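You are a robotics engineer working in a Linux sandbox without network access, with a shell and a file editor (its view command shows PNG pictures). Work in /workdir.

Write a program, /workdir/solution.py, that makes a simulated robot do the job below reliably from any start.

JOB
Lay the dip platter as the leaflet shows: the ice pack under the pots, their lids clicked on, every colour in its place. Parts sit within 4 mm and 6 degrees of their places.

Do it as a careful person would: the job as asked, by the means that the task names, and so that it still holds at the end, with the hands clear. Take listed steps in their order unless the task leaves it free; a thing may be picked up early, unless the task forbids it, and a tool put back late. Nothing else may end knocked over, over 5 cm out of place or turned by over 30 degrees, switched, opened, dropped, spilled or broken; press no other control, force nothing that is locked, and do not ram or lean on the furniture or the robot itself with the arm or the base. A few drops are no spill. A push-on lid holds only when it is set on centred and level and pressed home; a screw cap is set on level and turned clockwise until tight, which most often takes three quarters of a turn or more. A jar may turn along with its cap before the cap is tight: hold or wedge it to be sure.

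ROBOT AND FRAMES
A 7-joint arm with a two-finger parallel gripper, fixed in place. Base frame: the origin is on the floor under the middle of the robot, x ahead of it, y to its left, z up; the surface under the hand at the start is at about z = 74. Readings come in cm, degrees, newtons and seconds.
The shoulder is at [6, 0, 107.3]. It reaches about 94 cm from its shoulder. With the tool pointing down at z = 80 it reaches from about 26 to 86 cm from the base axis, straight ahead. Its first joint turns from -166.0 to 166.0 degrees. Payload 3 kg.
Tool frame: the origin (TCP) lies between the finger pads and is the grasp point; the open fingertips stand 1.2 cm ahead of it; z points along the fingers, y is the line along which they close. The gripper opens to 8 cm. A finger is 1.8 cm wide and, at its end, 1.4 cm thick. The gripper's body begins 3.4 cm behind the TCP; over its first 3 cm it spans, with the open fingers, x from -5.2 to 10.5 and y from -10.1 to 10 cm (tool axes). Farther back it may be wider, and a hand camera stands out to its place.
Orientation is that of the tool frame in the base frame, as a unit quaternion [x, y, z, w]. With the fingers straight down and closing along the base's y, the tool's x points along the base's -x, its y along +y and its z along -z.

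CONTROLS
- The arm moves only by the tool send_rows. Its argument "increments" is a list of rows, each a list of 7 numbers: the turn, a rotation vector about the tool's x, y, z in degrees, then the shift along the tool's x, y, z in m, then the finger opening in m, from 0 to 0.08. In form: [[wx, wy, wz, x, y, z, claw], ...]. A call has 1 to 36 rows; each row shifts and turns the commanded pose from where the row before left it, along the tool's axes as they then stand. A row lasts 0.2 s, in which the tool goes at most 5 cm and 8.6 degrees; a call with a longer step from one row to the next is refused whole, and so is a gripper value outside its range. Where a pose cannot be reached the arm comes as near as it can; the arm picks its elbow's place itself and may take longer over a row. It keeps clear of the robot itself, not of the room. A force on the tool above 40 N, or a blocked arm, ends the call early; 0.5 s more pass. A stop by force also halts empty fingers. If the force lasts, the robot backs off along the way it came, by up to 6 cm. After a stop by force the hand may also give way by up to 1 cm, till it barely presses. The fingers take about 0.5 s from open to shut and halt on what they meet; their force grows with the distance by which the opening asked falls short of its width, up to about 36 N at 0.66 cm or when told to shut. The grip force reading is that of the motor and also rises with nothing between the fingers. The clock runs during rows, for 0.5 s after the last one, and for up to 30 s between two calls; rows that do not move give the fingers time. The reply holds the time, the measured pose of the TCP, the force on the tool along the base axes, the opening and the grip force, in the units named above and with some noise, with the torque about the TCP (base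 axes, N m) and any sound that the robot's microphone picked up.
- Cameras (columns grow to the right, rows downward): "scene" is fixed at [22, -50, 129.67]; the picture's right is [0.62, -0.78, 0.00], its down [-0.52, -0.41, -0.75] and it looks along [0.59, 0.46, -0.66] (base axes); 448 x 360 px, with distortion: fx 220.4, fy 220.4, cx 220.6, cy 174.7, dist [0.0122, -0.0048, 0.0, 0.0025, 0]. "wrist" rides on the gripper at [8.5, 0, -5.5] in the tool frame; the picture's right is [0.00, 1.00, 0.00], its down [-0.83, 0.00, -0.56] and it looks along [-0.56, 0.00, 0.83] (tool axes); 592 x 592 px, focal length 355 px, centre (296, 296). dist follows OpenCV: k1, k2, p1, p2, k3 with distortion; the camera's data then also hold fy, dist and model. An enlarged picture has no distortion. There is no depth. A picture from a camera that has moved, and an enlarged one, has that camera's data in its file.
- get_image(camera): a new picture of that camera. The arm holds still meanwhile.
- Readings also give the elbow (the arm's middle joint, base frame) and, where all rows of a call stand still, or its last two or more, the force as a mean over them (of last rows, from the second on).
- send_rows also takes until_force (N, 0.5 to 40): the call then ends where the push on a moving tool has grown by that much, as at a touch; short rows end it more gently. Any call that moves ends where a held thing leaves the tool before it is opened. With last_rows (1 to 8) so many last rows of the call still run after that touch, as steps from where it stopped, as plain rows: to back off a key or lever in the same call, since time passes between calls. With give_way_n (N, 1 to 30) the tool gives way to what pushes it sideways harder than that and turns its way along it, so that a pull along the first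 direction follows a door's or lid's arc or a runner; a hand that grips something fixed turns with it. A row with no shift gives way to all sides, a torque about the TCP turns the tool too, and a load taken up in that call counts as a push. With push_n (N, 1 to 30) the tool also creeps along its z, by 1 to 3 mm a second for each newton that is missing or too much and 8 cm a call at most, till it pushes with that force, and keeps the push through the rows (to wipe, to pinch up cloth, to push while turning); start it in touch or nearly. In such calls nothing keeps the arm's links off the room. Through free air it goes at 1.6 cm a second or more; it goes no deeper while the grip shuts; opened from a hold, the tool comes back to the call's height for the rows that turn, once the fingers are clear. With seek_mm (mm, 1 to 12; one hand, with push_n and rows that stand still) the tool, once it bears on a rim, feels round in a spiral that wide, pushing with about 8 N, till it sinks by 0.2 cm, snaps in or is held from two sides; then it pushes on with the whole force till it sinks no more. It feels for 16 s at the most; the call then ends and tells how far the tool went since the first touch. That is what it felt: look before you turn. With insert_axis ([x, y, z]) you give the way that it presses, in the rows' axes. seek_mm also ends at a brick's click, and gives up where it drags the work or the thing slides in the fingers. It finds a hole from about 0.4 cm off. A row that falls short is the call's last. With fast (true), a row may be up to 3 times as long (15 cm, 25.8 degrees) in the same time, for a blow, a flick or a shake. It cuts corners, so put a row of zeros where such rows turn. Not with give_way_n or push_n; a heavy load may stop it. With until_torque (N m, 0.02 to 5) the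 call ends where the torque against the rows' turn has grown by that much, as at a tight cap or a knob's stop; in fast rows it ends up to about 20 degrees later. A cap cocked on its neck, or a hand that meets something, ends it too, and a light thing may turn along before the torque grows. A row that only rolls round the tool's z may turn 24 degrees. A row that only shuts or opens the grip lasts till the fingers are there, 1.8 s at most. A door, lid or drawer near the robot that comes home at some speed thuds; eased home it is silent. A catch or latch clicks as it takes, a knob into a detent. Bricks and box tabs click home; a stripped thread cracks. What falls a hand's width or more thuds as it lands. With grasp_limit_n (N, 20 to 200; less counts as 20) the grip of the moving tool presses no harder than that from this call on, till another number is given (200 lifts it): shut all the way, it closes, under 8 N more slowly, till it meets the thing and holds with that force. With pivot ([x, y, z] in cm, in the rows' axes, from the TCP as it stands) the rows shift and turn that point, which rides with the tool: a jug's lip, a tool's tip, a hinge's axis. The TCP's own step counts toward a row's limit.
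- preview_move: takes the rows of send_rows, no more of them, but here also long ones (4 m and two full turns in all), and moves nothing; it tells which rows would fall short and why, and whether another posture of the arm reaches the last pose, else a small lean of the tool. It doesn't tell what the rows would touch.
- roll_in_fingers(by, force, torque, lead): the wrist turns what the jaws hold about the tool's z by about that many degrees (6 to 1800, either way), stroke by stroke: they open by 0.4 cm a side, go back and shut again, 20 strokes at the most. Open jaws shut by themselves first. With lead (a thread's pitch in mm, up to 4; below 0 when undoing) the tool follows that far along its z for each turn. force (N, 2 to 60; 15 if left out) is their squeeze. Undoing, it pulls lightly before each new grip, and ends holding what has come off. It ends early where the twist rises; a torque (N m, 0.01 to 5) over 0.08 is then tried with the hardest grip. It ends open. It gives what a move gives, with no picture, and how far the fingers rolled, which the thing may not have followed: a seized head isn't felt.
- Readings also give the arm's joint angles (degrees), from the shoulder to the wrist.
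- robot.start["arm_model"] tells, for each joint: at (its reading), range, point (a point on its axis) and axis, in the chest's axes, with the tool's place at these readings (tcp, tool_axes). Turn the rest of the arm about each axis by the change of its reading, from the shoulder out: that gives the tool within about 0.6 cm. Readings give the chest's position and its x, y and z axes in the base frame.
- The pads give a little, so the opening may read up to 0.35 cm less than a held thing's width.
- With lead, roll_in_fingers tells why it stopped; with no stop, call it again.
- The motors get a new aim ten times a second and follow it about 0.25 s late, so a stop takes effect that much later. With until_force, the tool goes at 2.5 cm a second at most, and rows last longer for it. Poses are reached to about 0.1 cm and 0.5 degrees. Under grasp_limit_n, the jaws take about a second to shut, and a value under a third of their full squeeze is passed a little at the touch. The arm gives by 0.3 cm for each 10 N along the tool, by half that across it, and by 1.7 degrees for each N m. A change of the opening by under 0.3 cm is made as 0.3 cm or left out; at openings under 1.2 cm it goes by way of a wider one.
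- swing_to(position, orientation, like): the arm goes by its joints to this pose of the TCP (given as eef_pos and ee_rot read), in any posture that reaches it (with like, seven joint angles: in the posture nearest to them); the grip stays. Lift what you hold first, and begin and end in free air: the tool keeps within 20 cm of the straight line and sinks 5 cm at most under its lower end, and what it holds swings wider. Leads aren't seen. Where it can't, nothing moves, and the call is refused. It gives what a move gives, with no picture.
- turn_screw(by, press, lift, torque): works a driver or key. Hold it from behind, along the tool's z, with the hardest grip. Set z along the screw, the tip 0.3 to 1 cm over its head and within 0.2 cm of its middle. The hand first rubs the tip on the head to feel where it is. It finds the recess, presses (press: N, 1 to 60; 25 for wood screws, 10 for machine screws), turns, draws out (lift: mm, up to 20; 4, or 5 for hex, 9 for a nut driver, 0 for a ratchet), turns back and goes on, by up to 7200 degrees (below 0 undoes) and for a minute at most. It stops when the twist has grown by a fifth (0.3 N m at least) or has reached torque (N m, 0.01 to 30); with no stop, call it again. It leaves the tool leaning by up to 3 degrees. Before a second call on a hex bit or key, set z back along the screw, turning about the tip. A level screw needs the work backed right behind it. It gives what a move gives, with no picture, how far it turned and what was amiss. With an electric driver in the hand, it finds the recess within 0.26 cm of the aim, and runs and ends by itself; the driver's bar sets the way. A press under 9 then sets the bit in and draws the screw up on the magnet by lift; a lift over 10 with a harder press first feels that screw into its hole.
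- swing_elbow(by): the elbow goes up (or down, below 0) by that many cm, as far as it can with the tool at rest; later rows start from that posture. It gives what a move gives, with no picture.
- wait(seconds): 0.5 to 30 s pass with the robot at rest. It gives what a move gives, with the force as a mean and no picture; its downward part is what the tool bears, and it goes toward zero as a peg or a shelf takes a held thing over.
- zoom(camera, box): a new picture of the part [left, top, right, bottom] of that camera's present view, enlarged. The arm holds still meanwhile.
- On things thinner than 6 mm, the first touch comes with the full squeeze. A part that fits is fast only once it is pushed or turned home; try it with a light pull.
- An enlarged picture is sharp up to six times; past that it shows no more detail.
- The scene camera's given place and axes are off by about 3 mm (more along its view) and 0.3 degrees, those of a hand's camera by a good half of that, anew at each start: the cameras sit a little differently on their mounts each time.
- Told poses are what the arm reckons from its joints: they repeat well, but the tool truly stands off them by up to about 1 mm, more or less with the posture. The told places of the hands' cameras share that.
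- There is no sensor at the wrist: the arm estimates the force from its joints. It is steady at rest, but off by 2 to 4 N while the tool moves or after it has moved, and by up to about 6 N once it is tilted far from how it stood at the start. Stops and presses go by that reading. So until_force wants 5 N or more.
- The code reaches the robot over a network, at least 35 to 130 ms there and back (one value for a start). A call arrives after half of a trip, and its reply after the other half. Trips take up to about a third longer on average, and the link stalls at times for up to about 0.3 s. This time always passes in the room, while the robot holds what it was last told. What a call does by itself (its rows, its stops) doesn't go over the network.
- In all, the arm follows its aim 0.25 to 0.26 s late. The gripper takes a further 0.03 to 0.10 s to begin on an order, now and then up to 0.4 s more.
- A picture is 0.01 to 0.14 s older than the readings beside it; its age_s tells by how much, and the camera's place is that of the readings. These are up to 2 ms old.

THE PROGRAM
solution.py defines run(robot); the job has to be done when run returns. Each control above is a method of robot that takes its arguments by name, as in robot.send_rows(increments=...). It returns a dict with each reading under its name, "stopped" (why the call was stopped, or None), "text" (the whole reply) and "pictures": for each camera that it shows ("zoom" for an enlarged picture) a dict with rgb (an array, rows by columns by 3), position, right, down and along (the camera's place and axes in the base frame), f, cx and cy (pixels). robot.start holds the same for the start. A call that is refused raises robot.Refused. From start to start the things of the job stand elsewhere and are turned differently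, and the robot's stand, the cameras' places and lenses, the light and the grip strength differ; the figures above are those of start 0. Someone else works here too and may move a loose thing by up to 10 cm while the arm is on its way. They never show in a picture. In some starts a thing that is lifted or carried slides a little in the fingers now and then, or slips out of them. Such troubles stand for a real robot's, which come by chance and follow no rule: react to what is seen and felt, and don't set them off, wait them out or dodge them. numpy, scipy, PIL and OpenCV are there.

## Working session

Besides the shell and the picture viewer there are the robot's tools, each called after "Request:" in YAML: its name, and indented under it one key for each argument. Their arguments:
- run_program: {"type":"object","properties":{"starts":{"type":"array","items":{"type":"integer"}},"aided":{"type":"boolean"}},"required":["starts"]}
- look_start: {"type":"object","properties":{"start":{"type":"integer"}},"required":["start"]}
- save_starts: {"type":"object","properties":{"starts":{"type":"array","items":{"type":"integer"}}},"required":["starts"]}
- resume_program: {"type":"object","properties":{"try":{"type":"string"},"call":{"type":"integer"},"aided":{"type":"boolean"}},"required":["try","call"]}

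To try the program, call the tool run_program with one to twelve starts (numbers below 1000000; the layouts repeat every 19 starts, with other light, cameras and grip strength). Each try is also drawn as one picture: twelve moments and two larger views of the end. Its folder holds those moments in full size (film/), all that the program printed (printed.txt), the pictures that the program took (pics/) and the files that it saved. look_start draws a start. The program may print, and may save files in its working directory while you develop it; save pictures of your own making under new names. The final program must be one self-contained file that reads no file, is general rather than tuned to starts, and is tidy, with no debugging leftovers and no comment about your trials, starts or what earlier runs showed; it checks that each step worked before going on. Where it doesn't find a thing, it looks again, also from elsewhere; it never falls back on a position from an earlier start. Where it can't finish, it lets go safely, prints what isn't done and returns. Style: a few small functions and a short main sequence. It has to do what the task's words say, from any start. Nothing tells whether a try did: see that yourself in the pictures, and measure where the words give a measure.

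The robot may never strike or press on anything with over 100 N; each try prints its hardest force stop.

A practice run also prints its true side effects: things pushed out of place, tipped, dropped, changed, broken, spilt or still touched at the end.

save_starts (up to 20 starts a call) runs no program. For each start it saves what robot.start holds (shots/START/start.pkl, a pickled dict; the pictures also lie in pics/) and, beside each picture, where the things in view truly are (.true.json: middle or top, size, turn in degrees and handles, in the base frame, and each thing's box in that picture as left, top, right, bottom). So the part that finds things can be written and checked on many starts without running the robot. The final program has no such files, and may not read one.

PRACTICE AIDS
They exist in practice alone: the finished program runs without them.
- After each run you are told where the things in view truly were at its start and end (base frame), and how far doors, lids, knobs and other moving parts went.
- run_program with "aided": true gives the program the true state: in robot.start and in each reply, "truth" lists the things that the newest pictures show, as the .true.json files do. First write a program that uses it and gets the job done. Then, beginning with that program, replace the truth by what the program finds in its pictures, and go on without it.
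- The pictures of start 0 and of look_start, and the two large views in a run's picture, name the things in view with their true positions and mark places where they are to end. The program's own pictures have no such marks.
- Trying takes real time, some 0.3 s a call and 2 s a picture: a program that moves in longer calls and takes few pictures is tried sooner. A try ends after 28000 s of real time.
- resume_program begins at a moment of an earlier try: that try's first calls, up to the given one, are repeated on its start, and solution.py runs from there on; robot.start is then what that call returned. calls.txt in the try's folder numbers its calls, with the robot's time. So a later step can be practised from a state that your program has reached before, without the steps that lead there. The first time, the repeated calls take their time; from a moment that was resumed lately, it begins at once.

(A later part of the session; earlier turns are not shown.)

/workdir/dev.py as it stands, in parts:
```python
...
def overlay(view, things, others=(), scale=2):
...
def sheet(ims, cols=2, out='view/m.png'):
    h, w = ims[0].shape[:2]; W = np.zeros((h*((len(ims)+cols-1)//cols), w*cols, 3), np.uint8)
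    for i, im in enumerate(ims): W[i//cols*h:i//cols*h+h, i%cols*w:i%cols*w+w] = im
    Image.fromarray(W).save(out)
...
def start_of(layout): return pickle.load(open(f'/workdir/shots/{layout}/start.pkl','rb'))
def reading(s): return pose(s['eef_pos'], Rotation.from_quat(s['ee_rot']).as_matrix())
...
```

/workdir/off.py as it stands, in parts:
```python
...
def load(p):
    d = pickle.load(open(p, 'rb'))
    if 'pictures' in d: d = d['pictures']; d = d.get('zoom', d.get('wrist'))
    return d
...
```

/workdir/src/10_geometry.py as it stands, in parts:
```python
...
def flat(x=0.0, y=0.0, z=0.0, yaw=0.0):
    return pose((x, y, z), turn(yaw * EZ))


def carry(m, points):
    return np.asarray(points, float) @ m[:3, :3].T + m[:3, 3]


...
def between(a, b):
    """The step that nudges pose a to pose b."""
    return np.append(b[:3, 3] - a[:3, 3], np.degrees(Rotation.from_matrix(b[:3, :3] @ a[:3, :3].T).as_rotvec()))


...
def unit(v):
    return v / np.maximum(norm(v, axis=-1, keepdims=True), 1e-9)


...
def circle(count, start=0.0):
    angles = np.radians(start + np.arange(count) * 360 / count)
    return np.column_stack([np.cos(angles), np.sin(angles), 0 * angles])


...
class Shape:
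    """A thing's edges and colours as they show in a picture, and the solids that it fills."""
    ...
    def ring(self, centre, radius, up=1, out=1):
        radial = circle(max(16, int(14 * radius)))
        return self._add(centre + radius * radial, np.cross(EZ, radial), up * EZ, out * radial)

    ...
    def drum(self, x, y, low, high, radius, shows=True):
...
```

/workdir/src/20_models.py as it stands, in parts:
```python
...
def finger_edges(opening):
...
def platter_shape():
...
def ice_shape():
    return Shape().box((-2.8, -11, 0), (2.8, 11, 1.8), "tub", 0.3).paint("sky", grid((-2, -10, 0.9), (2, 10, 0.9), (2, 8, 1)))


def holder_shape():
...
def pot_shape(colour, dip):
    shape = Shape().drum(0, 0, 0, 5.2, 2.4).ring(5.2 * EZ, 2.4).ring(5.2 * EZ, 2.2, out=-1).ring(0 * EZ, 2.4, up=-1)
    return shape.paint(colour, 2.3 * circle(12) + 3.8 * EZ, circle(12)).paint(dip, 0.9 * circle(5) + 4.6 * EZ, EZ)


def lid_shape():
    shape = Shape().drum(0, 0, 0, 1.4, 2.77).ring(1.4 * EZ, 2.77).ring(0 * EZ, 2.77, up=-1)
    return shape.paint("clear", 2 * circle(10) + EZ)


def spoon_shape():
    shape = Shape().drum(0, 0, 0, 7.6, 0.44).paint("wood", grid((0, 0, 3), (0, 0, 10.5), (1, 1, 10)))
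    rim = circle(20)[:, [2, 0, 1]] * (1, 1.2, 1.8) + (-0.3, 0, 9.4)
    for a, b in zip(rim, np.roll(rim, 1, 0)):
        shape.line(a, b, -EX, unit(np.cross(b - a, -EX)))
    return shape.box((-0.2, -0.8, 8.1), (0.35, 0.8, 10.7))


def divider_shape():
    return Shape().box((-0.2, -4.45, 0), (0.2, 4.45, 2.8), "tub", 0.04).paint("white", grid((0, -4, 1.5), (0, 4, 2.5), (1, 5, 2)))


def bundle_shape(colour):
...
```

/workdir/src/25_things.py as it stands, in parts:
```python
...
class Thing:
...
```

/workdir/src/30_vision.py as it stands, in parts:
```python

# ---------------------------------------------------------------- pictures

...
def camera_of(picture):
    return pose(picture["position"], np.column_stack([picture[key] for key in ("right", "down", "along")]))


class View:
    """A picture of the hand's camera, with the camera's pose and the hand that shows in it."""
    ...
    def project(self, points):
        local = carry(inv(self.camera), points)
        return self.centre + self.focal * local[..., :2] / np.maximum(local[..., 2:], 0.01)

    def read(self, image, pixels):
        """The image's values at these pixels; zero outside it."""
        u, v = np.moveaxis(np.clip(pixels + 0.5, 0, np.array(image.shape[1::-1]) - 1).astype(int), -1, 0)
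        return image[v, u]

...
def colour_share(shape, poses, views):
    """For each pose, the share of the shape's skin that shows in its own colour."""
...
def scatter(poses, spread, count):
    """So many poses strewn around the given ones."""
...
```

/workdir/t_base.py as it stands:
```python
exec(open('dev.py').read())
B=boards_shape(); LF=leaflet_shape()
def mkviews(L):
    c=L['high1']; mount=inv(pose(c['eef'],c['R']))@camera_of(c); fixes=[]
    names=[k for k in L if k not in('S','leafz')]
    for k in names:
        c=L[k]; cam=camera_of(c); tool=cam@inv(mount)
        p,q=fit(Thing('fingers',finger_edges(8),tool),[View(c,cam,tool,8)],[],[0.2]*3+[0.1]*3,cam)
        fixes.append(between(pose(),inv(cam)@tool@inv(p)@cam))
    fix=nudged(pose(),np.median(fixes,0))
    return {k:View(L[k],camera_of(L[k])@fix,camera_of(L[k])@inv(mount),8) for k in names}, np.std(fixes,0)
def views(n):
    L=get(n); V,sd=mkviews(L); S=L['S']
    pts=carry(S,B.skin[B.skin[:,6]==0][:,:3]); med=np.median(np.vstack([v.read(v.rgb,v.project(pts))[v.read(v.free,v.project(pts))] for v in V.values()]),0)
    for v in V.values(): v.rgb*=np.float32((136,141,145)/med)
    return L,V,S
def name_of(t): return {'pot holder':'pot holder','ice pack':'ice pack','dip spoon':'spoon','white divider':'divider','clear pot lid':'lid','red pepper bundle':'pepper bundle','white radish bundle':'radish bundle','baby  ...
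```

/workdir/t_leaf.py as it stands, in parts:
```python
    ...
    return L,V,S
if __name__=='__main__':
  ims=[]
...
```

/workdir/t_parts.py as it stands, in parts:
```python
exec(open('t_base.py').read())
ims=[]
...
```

```bash
cd /workdir && ls runs/00[89]*/*.pkl runs/01[0-4]*/*.pkl | tr '\n' ' '; cat ex3.py ex4.py ex5.py | head -90
```

```text
runs/008_start0/a1.pkl runs/008_start0/a2.pkl runs/008_start0/a3.pkl runs/008_start0/a4.pkl runs/008_start0/a5.pkl runs/008_start0/a6.pkl runs/008_start0/a7.pkl runs/009_start0/a3.pkl runs/009_start0/a4.pkl runs/009_start0/a5.pkl runs/009_start0/a6.pkl runs/009_start0/a7.pkl runs/010_start0/b1.pkl runs/010_start0/b2.pkl runs/010_start0/b3.pkl runs/010_start0/b4.pkl runs/010_start0/b5.pkl runs/010_start0/b6.pkl runs/010_start0/b7.pkl runs/010_start0/b8.pkl runs/010_start0/b9.pkl runs/010_start0/c1.pkl runs/010_start0/c2.pkl runs/010_start0/c3.pkl runs/010_start0/c4.pkl runs/010_start0/c5.pkl runs/010_start0/c6.pkl runs/011_start0/c6.pkl runs/011_start0/d1.pkl runs/011_start0/d2.pkl runs/011_start0/d3.pkl runs/011_start0/d4.pkl runs/011_start0/d5.pkl runs/013_start0/e00.pkl runs/013_start0/e01.pkl runs/013_start0/e02.pkl runs/013_start0/e03.pkl runs/013_start0/e04.pkl runs/013_start0/e10.pkl runs/013_start0/e11.pkl runs/013_start0/e12.pkl runs/013_start0/e13.pkl runs/013_start0/e14.pkl runs/013_start0/f0.pkl runs/013_start0/f1.pkl runs/013_start0/f2.pkl runs/013_start0/f3.pkl runs/013_start0/f4.pkl runs/013_start0/f5.pkl runs/014_start0/a3.pkl runs/014_start0/a4.pkl P = flat(67.8, 5.53, 74, 0.25)
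def on(x, y, z, heading=0, lean=0):
    return P @ pose((x, y, z), hand_axes(heading, lean))
def run(robot):
    a = Arm(robot, 7)
    a.grip(1.0)
    a.move(on(5, 0, 10.5, 90))
    a.move(on(5, 0, 8, 90), step=0.2, until_force=6, say='touch')
    a.grip(1, 'still', n=3)
    for i in range(12):
        a.move(shifted(a.aim, -0.2 * EZ), say='press')
        if a.force[2] > 30: break
    print(list(a.reply))
    a.move(on(5, 0, 14, 90), step=1, say='out'); tell(a.shot('c6'), 'lid', 'blue')
    a.claw = 3
    a.move(at(0.5, -42, 18, 0), at(0.5, -42, 14, 0))
    a.move(at(0.5, -42, 18, -90), at(0.5, -42, 14, -90)); a.shot('d1')
    a.move(at(0.5, -42, 10.2, -90), step=0.4, until_force=6, say='down')
    a.grip(0, 'shut')
    a.move(at(0.5, -42, 19, -90), step=1.5, say='up'); tell(a.shot('d2'), 'spoon')
    if not a.move(on(5, -4.4, 19, -90), on(5, -4.4, 17, -90), step=3, say='over'): return
    tell(a.shot('d3'), 'spoon')
    a.move(on(5, -4.4, 11.5, -90), step=0.25, until_force=6, say='in'); tell(a.shot('d4'), 'spoon')
    a.grip(3, 'open')
    a.move(on(5, -4.4, 19, -90), step=2, say='out'); tell(a.shot('d5'), 'spoon')
P = flat(67.8, 5.53, 74, 0.25)
def on(x, y, z, heading=0, lean=0):
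    return P @ pose((x, y, z), hand_axes(heading, lean))
KNOWN = ('clock','eef_pos','ee_rot','wrist_force','moment','width','finger_force','joint','elbow','chest','mean')
def extra(a): print('  extra:', [l for l in a.reply['text'].split('\n') if not l.startswith(KNOWN)])
def lids(a):
    r = a.robot.zoom(camera='wrist', box=[200,200,400,400]); print([t['name'] for t in r['truth']]); tell(r, 'lid', 'blue')
def tug(a):
    a.claw = 7
    a.move(on(5, 0, 11, 90)); a.grip(7); a.move(on(5, 0, 8.4, 90), step=1); a.grip(0, 'shut')
    a.move(on(5, 0, 9.4, 90), step=0.3, say='tug'); extra(a); lids(a)
    a.move(on(5, 0, 8.2, 90), step=0.3, until_force=5, say='back'); a.grip(7); a.move(on(5, 0, 12, 90))
def run(robot):
    a = Arm(robot, 7)
    lids(a); tug(a); lids(a)
    a.grip(1.0)
    a.move(on(5, 0, 10.5, 90))
    a.move(on(5, 0, 8, 90), step=0.2, until_force=6, say='touch')
    for i in range(7):
        a.move(shifted(a.aim, -0.3 * EZ), say='press'); extra(a)
        if a.force[2] > 27: break
    a.move(on(5, 0, 14, 90), step=1, say='out'); lids(a); tug(a); lids(a)
P = flat(67.8, 5.53, 74, 0.25)
def on(x, y, z, heading=0, lean=0):
    return P @ pose((x, y, z), hand_axes(heading, lean))
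def near(r, name, p):
    for t in r['truth']:
        if name in t['name'] and norm(np.array(t['centre'][:2]) - p[:2]) < 4: print('   ', name, carry(inv(P), t['centre']), t['yaw'], t['tilt'], np.array(t['foot_top_z']) - 74)
def run(robot):
    a = Arm(robot, 2)
    for k, (x, y, ty) in enumerate([(-11.6, 24, 2.64), (-7.6, 24, -2.64)]):
        a.claw = 2
        a.move(at(x, y, 14, 90), at(x, y, 7, 90)); a.shot('e%d0' % k)
        a.move(at(x, y, 3.4, 90), step=0.4, until_force=6, say='down')
        a.grip(0, 'shut')
        a.move(at(x, y, 10, 90), step=1.5, say='up'); a.shot('e%d1' % k)
        if not a.move(on(-4.6, ty, 12, 0), on(-4.6, ty, 6.2, 0), step=3, say='over'): return
        near(a.shot('e%d2' % k), 'divider', a.pose[:3, 3])
        a.move(on(-4.6, ty, 3.0, 0), step=0.25, until_force=6, say='in'); near(a.shot('e%d3' % k), 'divider', a.pose[:3, 3])
        a.grip(1.5)
        a.move(on(-4.6, ty, 14, 0), step=2, say='out'); near(a.shot('e%d4' % k), 'divider', a.pose[:3, 3])
    a.claw = 4.2
    a.move(at(-9.4, -30.5, 14, 0), at(-9.4, -30.5, 8, 0)); a.shot('f0')
    a.move(at(-9.4, -30.5, 3.0, 0), step=0.4, until_force=6, say='down')
    a.grip(0, 'shut', grasp_limit_n=20); near(a.shot('f1'), 'carrot', a.pose[:3, 3])
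    a.move(at(-9.4, -30.5, 12, 0), step=1.5, say='up'); near(a.shot('f2'), 'carrot', a.pose[:3, 3])
    if not a.move(on(-4.6, 0, 12, 0), on(-4.6, 0, 6.5, 0), step=3, say='over'): return
    a.move(on(-4.6, 0, 2.5, 0), step=0.25, until_force=6, say='in'); near(a.shot('f3'), 'carrot', a.pose[:3, 3])
    a.move(shifted(a.aim, 0.2 * EZ)); a.grip(a.width + 0.6); near(a.shot('f4'), 'carrot', a.pose[:3, 3])
    a.move(on(-4.6, 0, 14, 0), step=2, say='out'); near(a.shot('f5'), 'carrot', a.pose[:3, 3])
```

View /workdir/view/m.png

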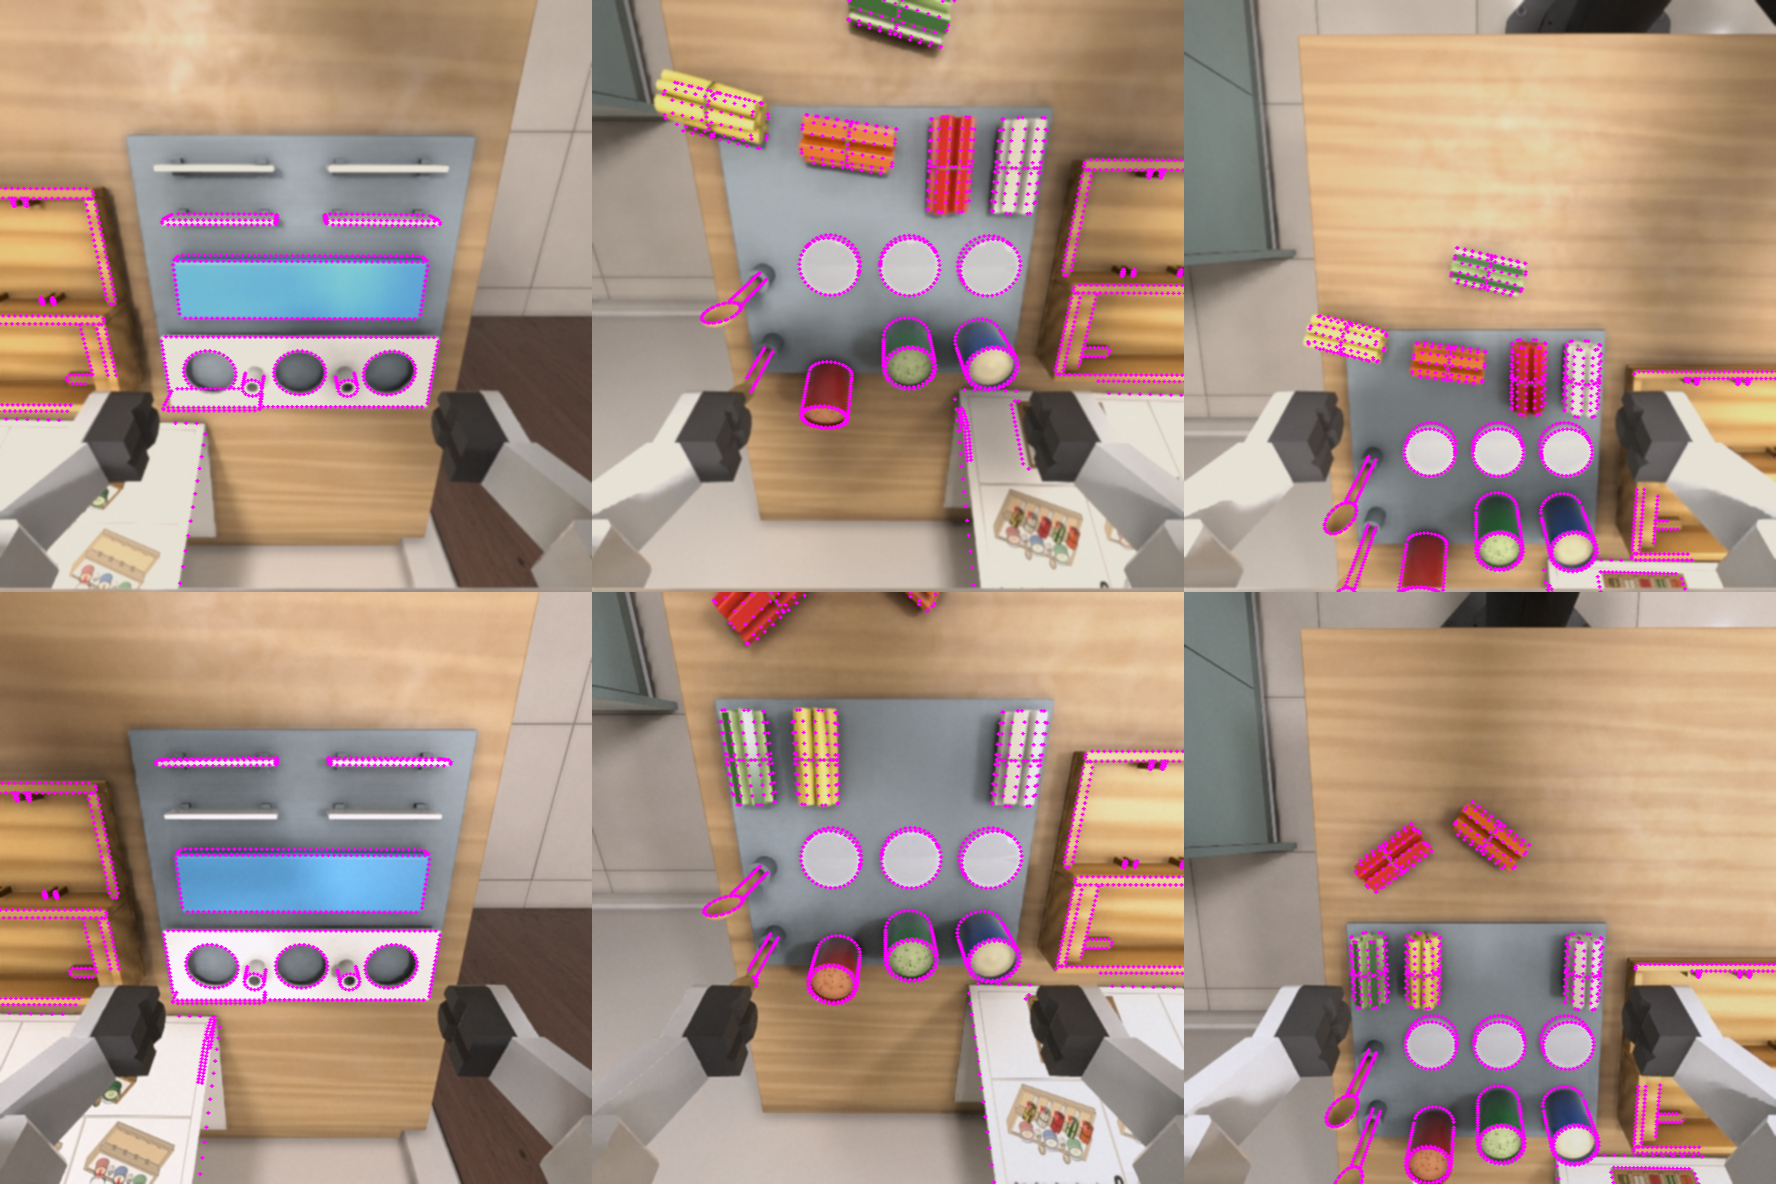

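```bash
cd /workdir && cat > t_close.py <<'E'
exec(open('t_base.py').read())
S=flat(68.1,5.5,74); s0=start_of(0); mount=inv(reading(s0))@camera_of(s0['pictures']['wrist'])
c=s0['pictures']['wrist']; cam=camera_of(c); tool=cam@inv(mount)
p,q=fit(Thing('fingers',finger_edges(8),tool),[View(c,cam,tool,8)],[],[0.2]*3+[0.1]*3,cam); fix=inv(cam)@tool@inv(p)@cam
def cv(name):
    c=pickle.load(open(glob.glob('runs/'+name.replace('/','_start0/')+'.pkl')[0],'rb')); cam=camera_of(c)
    return View(c,cam@fix,cam@inv(mount),c['width'])
if __name__=='__main__':
    sheet([cv(k).rgb.clip(0,255).astype(np.uint8) for k in ['010/b5','010/b6','010/b7','010/b8','010/b9','010/c1','010/c2','010/c3','010/c4','011/c6','013/f0','013/f5']],4)
E
python3 t_close.py
```

```text
(no output)
```

View /workdir/view/m.png

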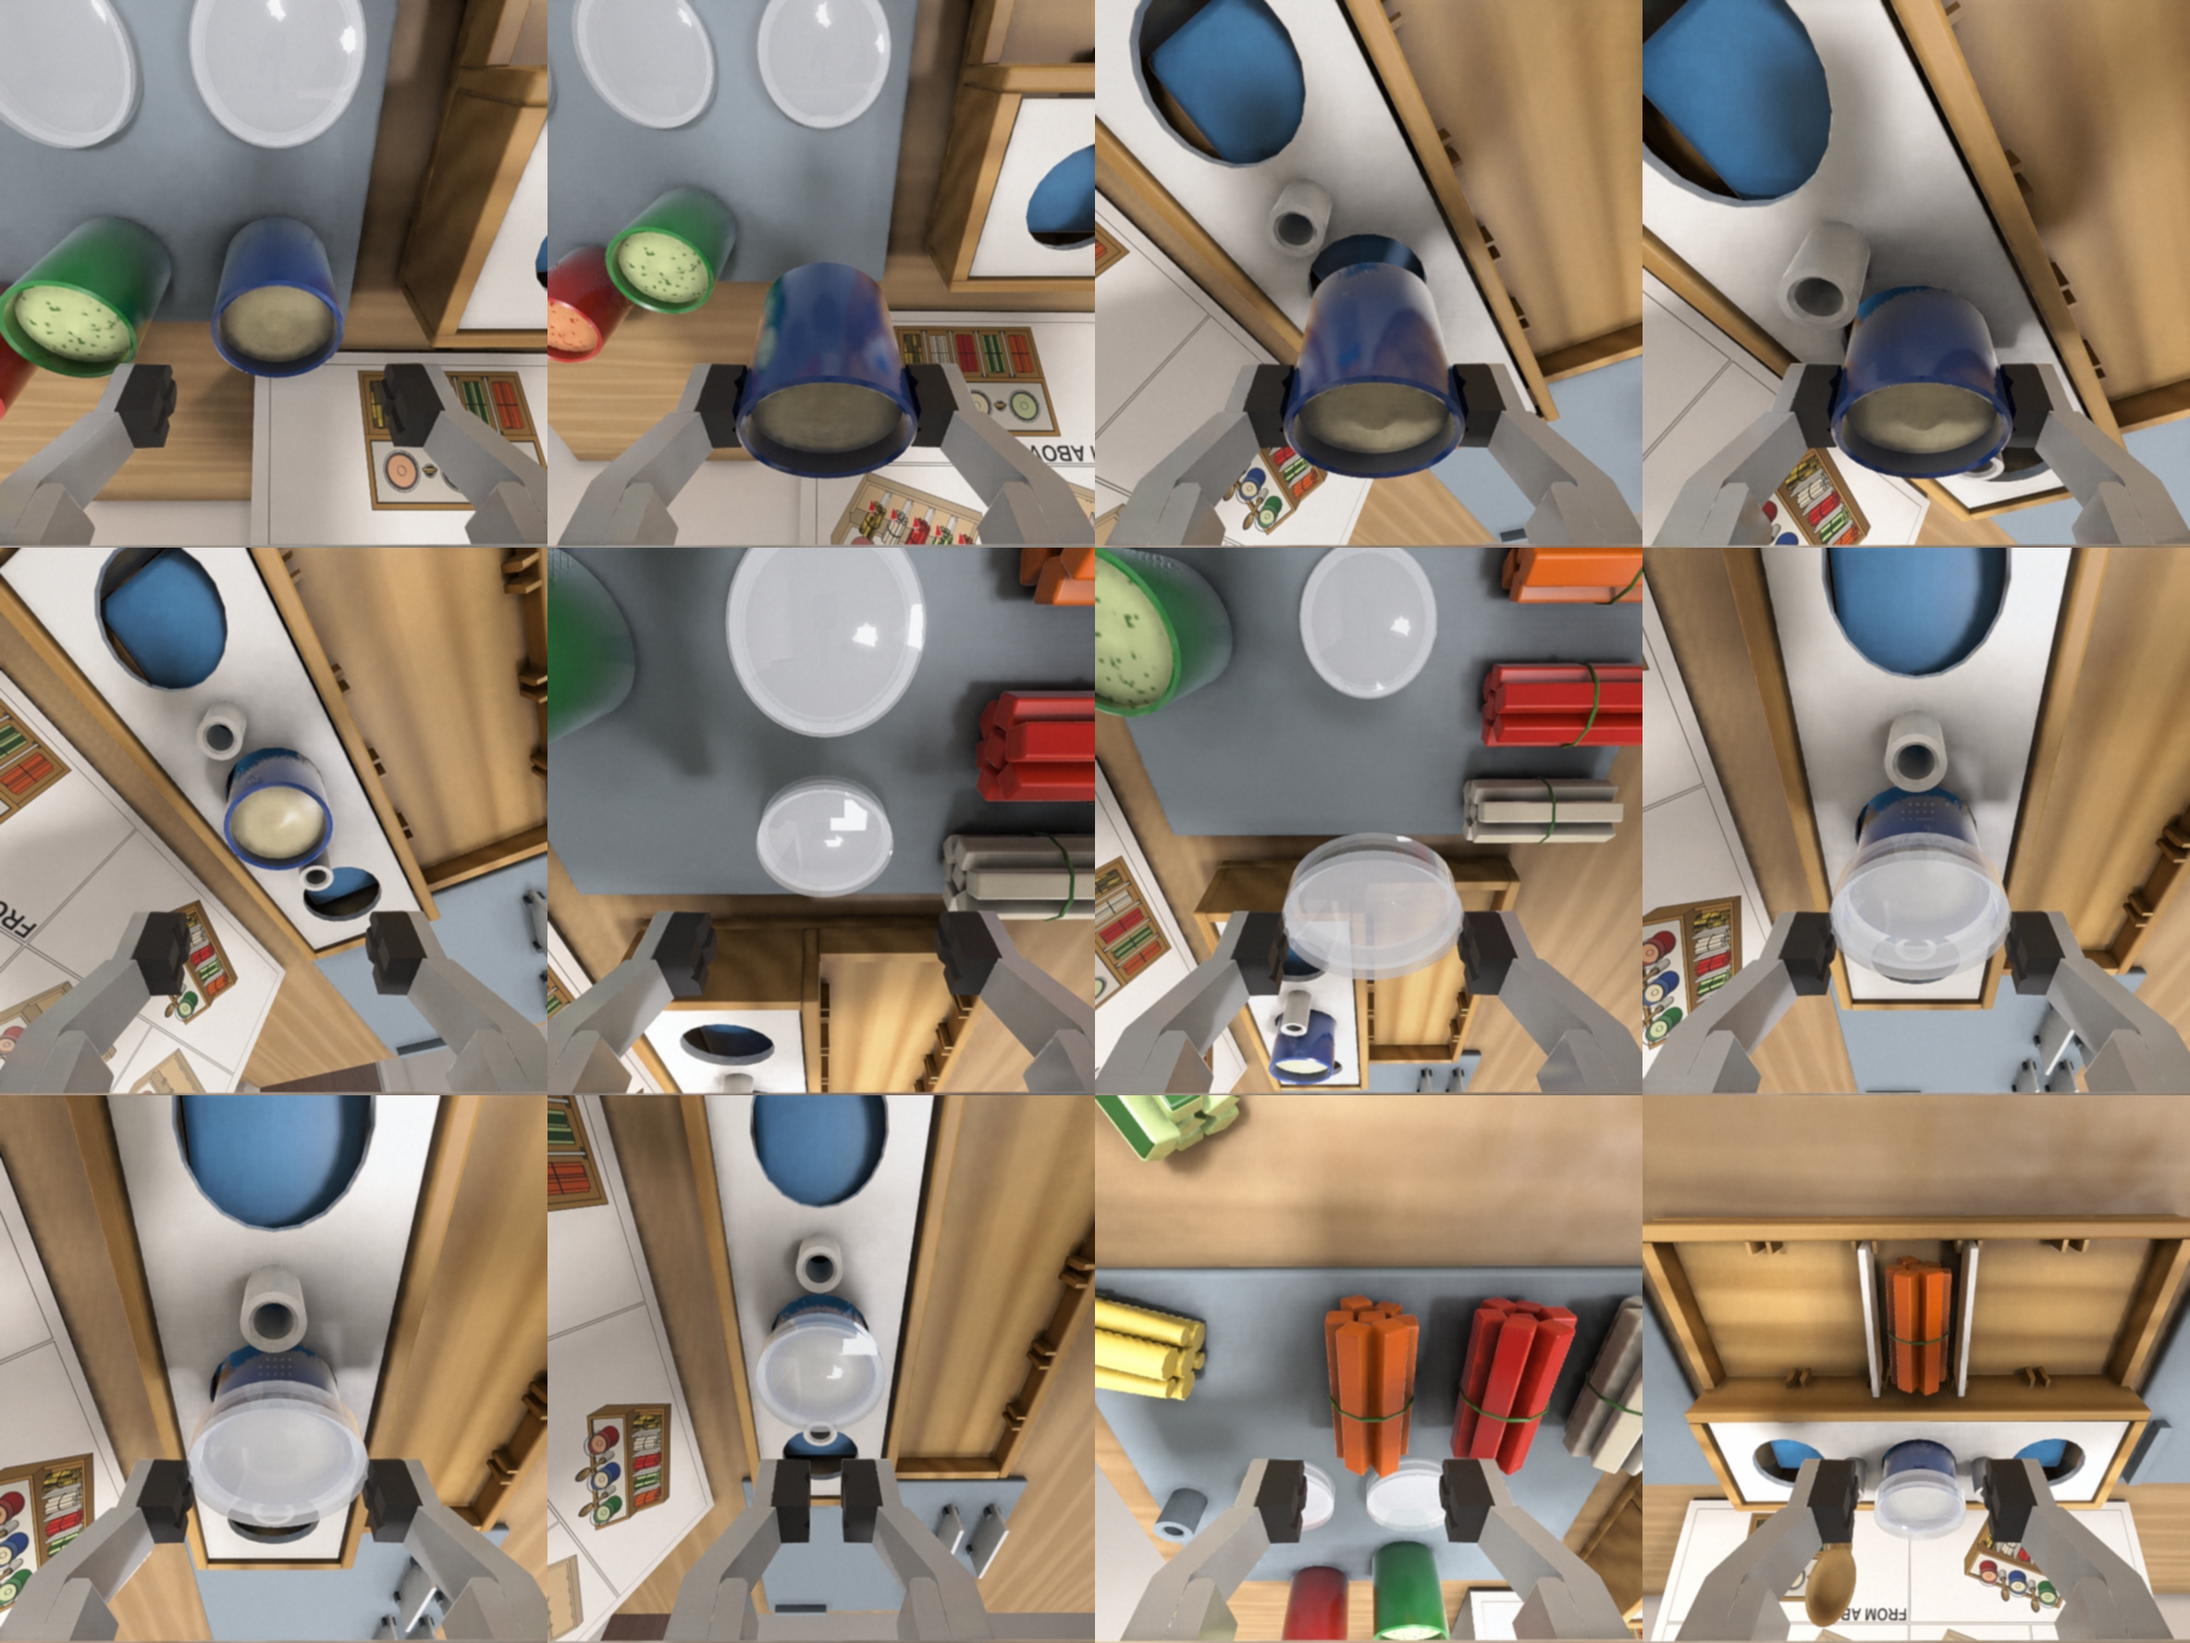

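```bash
cd /workdir && cat > t_ring.py <<'E'
exec(open('t_close.py').read().rsplit("if __name__",1)[0])
def scan(obs,rs,zs):
    out=np.zeros((len(zs),len(rs))); 
    for v,at in obs:
        g=v.rgb; gx=cv2.Sobel(g,-1,1,0)/8; gy=cv2.Sobel(g,-1,0,1)/8
        c=circle(120)
        for i,z in enumerate(zs):
            P=carry(at,rs[:,None,None]*c+z*EZ); px=v.project(P); t=unit(np.roll(px,1,1)-np.roll(px,-1,1))
            m=px.astype(np.float32); a=cv2.remap(gx,m,None,cv2.INTER_LINEAR); b=cv2.remap(gy,m,None,cv2.INTER_LINEAR)
            s=norm(a*t[...,1:]-b*t[...,:1],axis=2); ok=v.read(v.free,px)
            out[i]+=(np.minimum(s,6)*ok).sum(1)/ok.sum(1).clip(30)
    return out/len(obs)
def show(o,rs,zs):
    from scipy.ndimage import maximum_filter
    pk=np.argwhere((o==maximum_filter(o,7)))
    for i,j in sorted(pk,key=lambda p:-o[p[0],p[1]])[:7]: print('   r %.2f z %.2f  %.2f'%(rs[j],zs[i],o[i,j]))
    return cv2.resize((o/o.max()*255).astype(np.uint8)[::-1],(500,500),interpolation=cv2.INTER_NEAREST)[...,None].repeat(3,2)
rs=np.arange(2.0,3.1,0.02); zs=np.arange(-0.4,1.9,0.04)
L1,L2=S@flat(-0.5,-20.5,0.8),S@flat(-0.5,-28,0.8)
print('lid'); a=show(scan([(cv('010/c1'),L1),(cv('010/c1'),L2),(cv('010/b5'),L1),(cv('010/b6'),L2),(cv('010/c2'),L2),(cv('010/b6'),L1)],rs,zs),rs,zs)
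print('lid near'); a2=show(scan([(cv('010/c1'),L1)],rs,zs),rs,zs)
rs=np.arange(1.7,2.8,0.02); zs=np.arange(-0.4,5.8,0.04)
P1,P2=S@flat(7.8,-20.5,0.8),S@flat(7.8,-28,0.8)
print('pot'); b=show(scan([(cv('010/b5'),P1),(cv('010/b5'),P2),(cv('010/b6'),P2),(cv('010/c2'),P2)],rs,zs),rs,zs)
ims=[a,a2,b]
for k,at,sh,box in [('010/c1',L1,lid_shape(),(200,220,400,420)),('010/b5',P1,pot_shape('blue','cream'),(200,220,400,420))]:
    im=overlay(cv(k),[Thing('x',sh,at)],scale=4); ims.append(cv2.resize(im[box[1]*4:box[3]*4,box[0]*4:box[2]*4],(500,500)))
v=cv('010/c3'); ims.append(cv2.resize(v.rgb[270:510,180:420].clip(0,255).astype(np.uint8),(500,500),interpolation=cv2.INTER_CUBIC))
sheet(ims,3)
E
python3 t_ring.py
```

```text
lid
   r 2.74 z 1.24  5.74
   r 3.02 z -0.08  4.06
   r 2.28 z 1.12  3.77
   r 2.46 z 0.12  3.67
   r 2.38 z 0.60  3.49
   r 2.22 z 1.44  3.44
   r 2.52 z -0.24  3.43
lid near
   r 2.74 z 0.92  6.00
   r 2.74 z 0.96  6.00
   r 2.72 z 1.28  6.00
   r 2.74 z 1.28  6.00
   r 2.72 z 1.32  6.00
   r 2.74 z 1.32  6.00
   r 2.76 z 1.32  6.00
pot
   r 2.10 z 5.08  5.76
   r 1.86 z 4.52  5.71
   r 2.26 z 5.24  5.63
   r 2.40 z 5.12  5.44
   r 1.96 z 5.40  4.88
   r 2.42 z 4.04  4.20
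   r 2.28 z 4.36  4.10
```

View /workdir/view/m.png

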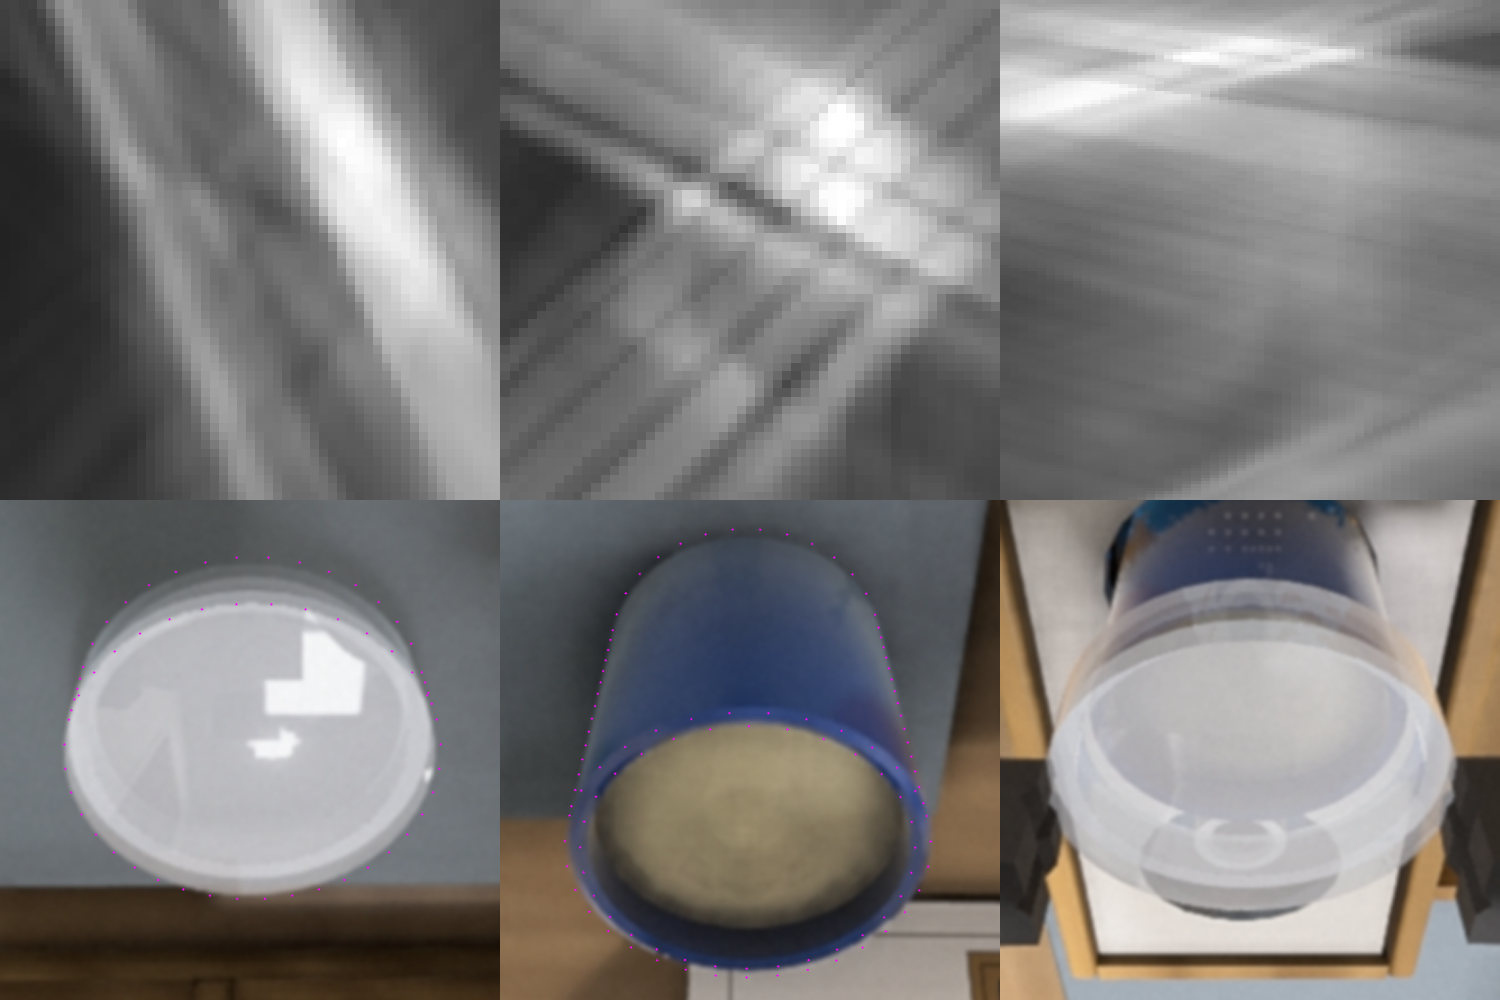

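```bash
cd /workdir && python3 - <<'E'
s=open('src/20_models.py').read()
s=s.replace("shape = Shape().drum(0, 0, 0, 5.2, 2.4).ring(5.2 * EZ, 2.4).ring(5.2 * EZ, 2.2, out=-1).ring(0 * EZ, 2.4, up=-1)",
"shape = Shape().drum(0, 0, 0, 5.15, 2.38).ring(5.12 * EZ, 2.38).ring(5.12 * EZ, 2.13, out=-1).ring(0.08 * EZ, 2.36, up=-1)")
s=s.replace("shape = Shape().drum(0, 0, 0, 1.4, 2.77).ring(1.4 * EZ, 2.77).ring(0 * EZ, 2.77, up=-1)",
"shape = Shape().drum(0, 0, 0, 1.35, 2.74).ring(1.3 * EZ, 2.74).ring(0.93 * EZ, 2.74).ring(0.1 * EZ, 2.73, up=-1)")
open('src/20_models.py','w').write(s)
E
cat > t_acc.py <<'E'
exec(open('t_close.py').read().rsplit("if __name__",1)[0])
P=flat(67.8,5.53,74,0.25)
cases=[('lid',lid_shape(),S@flat(-0.5,-20.5,0.8),['010/c1','010/b5','010/b6']),('lid',lid_shape(),S@flat(-0.5,-28,0.8),['010/c1','010/c2']),
('pot',pot_shape('blue','cream'),S@flat(7.8,-20.5,0.8),['010/b5']),('pot',pot_shape('green','herb'),S@flat(7.8,-28,0.8),['010/b5','010/b6']),
('pot placed',pot_shape('blue','cream'),P@flat(5,0,2.6),['010/b9']),
('ice',ice_shape(),S@flat(-1.4,30.5,0.8),['008/a1','008/a2']),('ice placed',ice_shape(),P@flat(5,0,0.8),['009/a6','009/a7']),
('holder',holder_shape(),S@flat(7.4,30.5,1.8),['010/b1']),('holder placed',holder_shape(),P@flat(5,0,4),['010/b4','010/b7','010/b9','010/c3','011/d3']),
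('platter',platter_shape(),P,['009/a6','010/b4','010/b9','013/e02','013/e04','013/f5']),
('spoon',spoon_shape(),S@flat(0.5,-42,0.8),['011/d1']),('spoon placed',spoon_shape(),P@flat(5,-4.4,2.6),['011/d5']),
('divider',divider_shape(),S@flat(-11.6,24,0.8),['013/e00']),('divider',divider_shape(),S@flat(-7.6,24,0.8),['013/e00','013/e10']),('divider placed',divider_shape(),P@flat(-4.6,2.64,0.8,90),['013/e04','013/f5']),
('bundle',bundle_shape('orange'),S@flat(-9.4,-30.5,0.8),['013/f0']),('bundle',bundle_shape('red'),S@flat(-9.4,-25,0.8),['013/f0','010/c2']),('bundle',bundle_shape('ivory'),S@flat(-9.4,-19.5,0.8),['010/c2']),('bundle placed',bundle_shape('orange'),P@flat(-4.6,0,0.8),['013/f5'])]
ims=[]
for name,sh,at,pics in cases:
    for k in pics:
        v=cv(k); out=[]
        for sp in ([.3,.3,.3,4,4,3],[.3,.3,.01,.01,.01,3]):
            sp=np.array(sp); E=[];Q=[]
            if name.split()[0] in('lid','pot'): sp[5]=0.01
            if name.split()[0] in('platter','holder','ice'): sp[3:]/=3
            for a in scatter([at],sp*0.7,6):
                p,q=fit(Thing(name,sh,a),[v],[],sp); E.append(between(at,p)); Q.append(q or 0)
            E=np.array(E); out.append('%s sd %.2f q %.2f'%(np.median(E,0)[[0,1,2,3,4,5] if sp[2]>.1 else [0,1,5]],norm(E[:,:3].std(0)),np.median(Q)))
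        print('%-14s'%name,k,*out,'col %.2f'%colour_share(sh,at[None],[v])[0])
        if k==pics[0]: ims.append(overlay(v,[Thing(name,sh,p)],scale=1)[100:500,96:496])
sheet(ims,5)
E
python3 t_acc.py
```

```text
lid            010/c1 [ 0.04  0.02  0.01  0.06 -0.33  0.01] sd 0.16 q 0.83 [0.04 0.02 0.  ] sd 0.01 q 0.82 col 0.83
lid            010/b5 [ 0.03  0.02 -0.12 -0.14  0.82  0.02] sd 0.10 q 0.60 [0.01 0.   0.  ] sd 0.01 q 0.69 col 0.78
lid            010/b6 [ 0.06  0.01  0.03  2.55 -0.29  0.02] sd 0.10 q 0.72 [ 0.05 -0.03  0.  ] sd 0.01 q 0.73 col 0.82
lid            010/c1 [ 0.05  0.06 -0.16 -0.    0.28  0.01] sd 0.11 q 0.61 [0.05 0.13 0.  ] sd 0.01 q 0.75 col 0.80
lid            010/c2 [ 0.09  0.11  0.08 -0.82 -2.14 -0.01] sd 0.08 q 0.73 [0.06 0.11 0.  ] sd 0.01 q 0.70 col 0.83
pot            010/b5 [ 0.02  0.01 -0.02 -0.05 -0.5  -0.02] sd 0.03 q 0.70 [-0.04  0.02  0.  ] sd 0.01 q 0.71 col 0.30
pot            010/b5 [-0.03  0.07  0.04 -0.21 -0.25  0.  ] sd 0.03 q 0.70 [-0.02  0.06 -0.01] sd 0.01 q 0.67 col 0.60
pot            010/b6 [ 0.02  0.02  0.04 -0.21 -0.22 -0.  ] sd 0.02 q 0.74 [0.03 0.02 0.  ] sd 0.01 q 0.72 col 0.67
pot placed     010/b9 [-0.    0.04 -0.01 -0.43 -0.02 -0.01] sd 0.16 q 0.71 [-0.02  0.07 -0.01] sd 0.01 q 0.74 col 0.37
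ice            008/a1 [-0.01  0.26 -0.13  0.08  0.24  0.13] sd 0.03 q 0.83 [-0.    0.03  0.17] sd 0.02 q 0.49 col 0.52
ice            008/a2 [ 0.01  0.16 -0.08  0.07 -0.41  0.13] sd 0.10 q 0.81 [0.02 0.08 0.25] sd 0.29 q 0.57 col 0.52
ice placed     009/a6 [-0.02  0.13 -0.17  0.68 -0.39  0.14] sd 0.12 q 0.79 [-0.06  0.07 -0.12] sd 0.01 q 0.58 col 0.70
ice placed     009/a7 [-0.04  0.28 -0.26  0.62 -0.34 -0.08] sd 0.10 q 0.83 [-0.03  0.07  0.06] sd 0.01 q 0.77 col 0.76
holder         010/b1 [-0.13 -0.03  0.4   0.82 -0.08 -0.01] sd 0.35 q 0.23 [-0.17 -0.31 -0.19] sd 0.37 q 0.19 col 0.08
holder placed  010/b4 [ 0.12  0.1  -0.02  0.19 -0.11 -0.09] sd 0.00 q 0.91 [ 0.12  0.09 -0.08] sd 0.01 q 0.90 col 0.78
holder placed  010/b7 [ 0.18  0.05  0.03  0.17 -0.22 -0.1 ] sd 0.17 q 0.56 [ 0.18  0.05 -0.11] sd 0.00 q 0.56 col 0.39
holder placed  010/b9 [ 0.13  0.03 -0.01  0.04 -0.23 -0.04] sd 0.00 q 0.84 [ 0.12  0.03 -0.05] sd 0.00 q 0.84 col 0.76
holder placed  010/c3 [ 0.06  0.06 -0.01  0.15 -0.05 -0.05] sd 0.09 q 0.76 [ 0.06  0.05 -0.06] sd 0.01 q 0.74 col 0.64
holder placed  011/d3 [ 0.08 -0.07  0.02 -0.11  0.38  0.12] sd 0.03 q 0.69 [ 0.09 -0.08  0.06] sd 0.01 q 0.69 col 0.79
platter        009/a6 [ 0.02  0.09 -0.11  0.26 -0.05  0.06] sd 0.00 q 0.71 [0.04 0.04 0.2 ] sd 0.03 q 0.62 col 0.62
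platter        010/b4 [ 0.02  0.09 -0.11  0.24  0.04  0.09] sd 0.28 q 0.60 [0.03 0.08 0.04] sd 0.00 q 0.54 col 0.48
platter        010/b9 [ 0.1   0.03 -0.12  0.22  0.2   0.07] sd 0.16 q 0.66 [ 0.06 -0.03 -0.14] sd 0.01 q 0.59 col 0.00
platter        013/e02 [ 0.04 -0.06 -0.06 -0.04  0.11  0.11] sd 0.01 q 0.60 [ 0.03 -0.08  0.02] sd 0.01 q 0.56 col 0.53
platter        013/e04 [ 0.07 -0.08 -0.03  0.01 -0.    0.02] sd 0.00 q 0.74 [ 0.06 -0.08  0.02] sd 0.00 q 0.73 col 0.44
platter        013/f5 [ 0.07 -0.08 -0.05 -0.   -0.    0.03] sd 0.27 q 0.74 [ 0.06 -0.08  0.02] sd 0.00 q 0.73 col 0.38
spoon          011/d1 [-0.04  0.07  0.03 -0.18 -0.32  1.04] sd 0.23 q 0.68 [-0.09  0.1   1.49] sd 0.03 q 0.64 col 0.83
spoon placed   011/d5 [-0.1  -0.1  -0.11 -0.39 -1.06  1.69] sd 0.50 q 0.44 [-0.09  0.05  1.81] sd 0.14 q 0.56 col 0.75
divider        013/e00 [-0.02  0.05  0.19  1.04  0.27  0.28] sd 0.19 q 0.79 [-0.01  0.1   0.24] sd 0.13 q 0.80 col 0.50
divider        013/e00 [-0.06  0.14  0.15  1.02 -0.81  0.32] sd 0.20 q 0.69 [-0.04  0.13 -0.11] sd 0.01 q 0.65 col 0.40
divider        013/e10 [ 0.04  0.06  0.14  1.9  -0.35  0.08] sd 0.26 q 0.78 [0.02 0.06 0.13] sd 0.11 q 0.78 col 0.75
divider placed 013/e04 [ 0.06  0.04 -0.2   1.14 -1.58 -0.02] sd 0.29 q 0.80 [ 0.07 -0.02 -0.09] sd 0.20 q 0.74 col 0.50
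divider placed 013/f5 [ 0.13 -0.01 -0.13 -0.13 -1.13 -0.14] sd 0.31 q 0.78 [-0.02 -0.03  0.11] sd 0.02 q 0.78 col 0.58
bundle         013/f0 [ 0.28  0.08 -0.27  1.79 -0.35  0.31] sd 0.15 q 0.57 [-0.1  -0.    0.06] sd 0.03 q 0.45 col 0.83
bundle         013/f0 [-0.02  0.09 -0.11  0.57  0.47  0.21] sd 0.12 q 0.56 [-0.06  0.02 -0.03] sd 0.11 q 0.47 col 0.76
bundle         010/c2 [-0.05  0.14 -0.23 -0.96 -0.09  0.36] sd 0.04 q 0.68 [0.01 0.12 0.74] sd 0.07 q 0.60 col 0.82
bundle         010/c2 [-0.04  0.2  -0.19 -0.18 -1.05 -1.01] sd 0.14 q 0.66 [0.06 0.09 0.24] sd 0.02 q 0.61 col 0.42
bundle placed  013/f5 [ 0.45  0.04 -0.19  1.27 -2.89  0.22] sd 0.18 q 0.64 [ 0.15 -0.02 -0.01] sd 0.01 q 0.60 col 0.83
```

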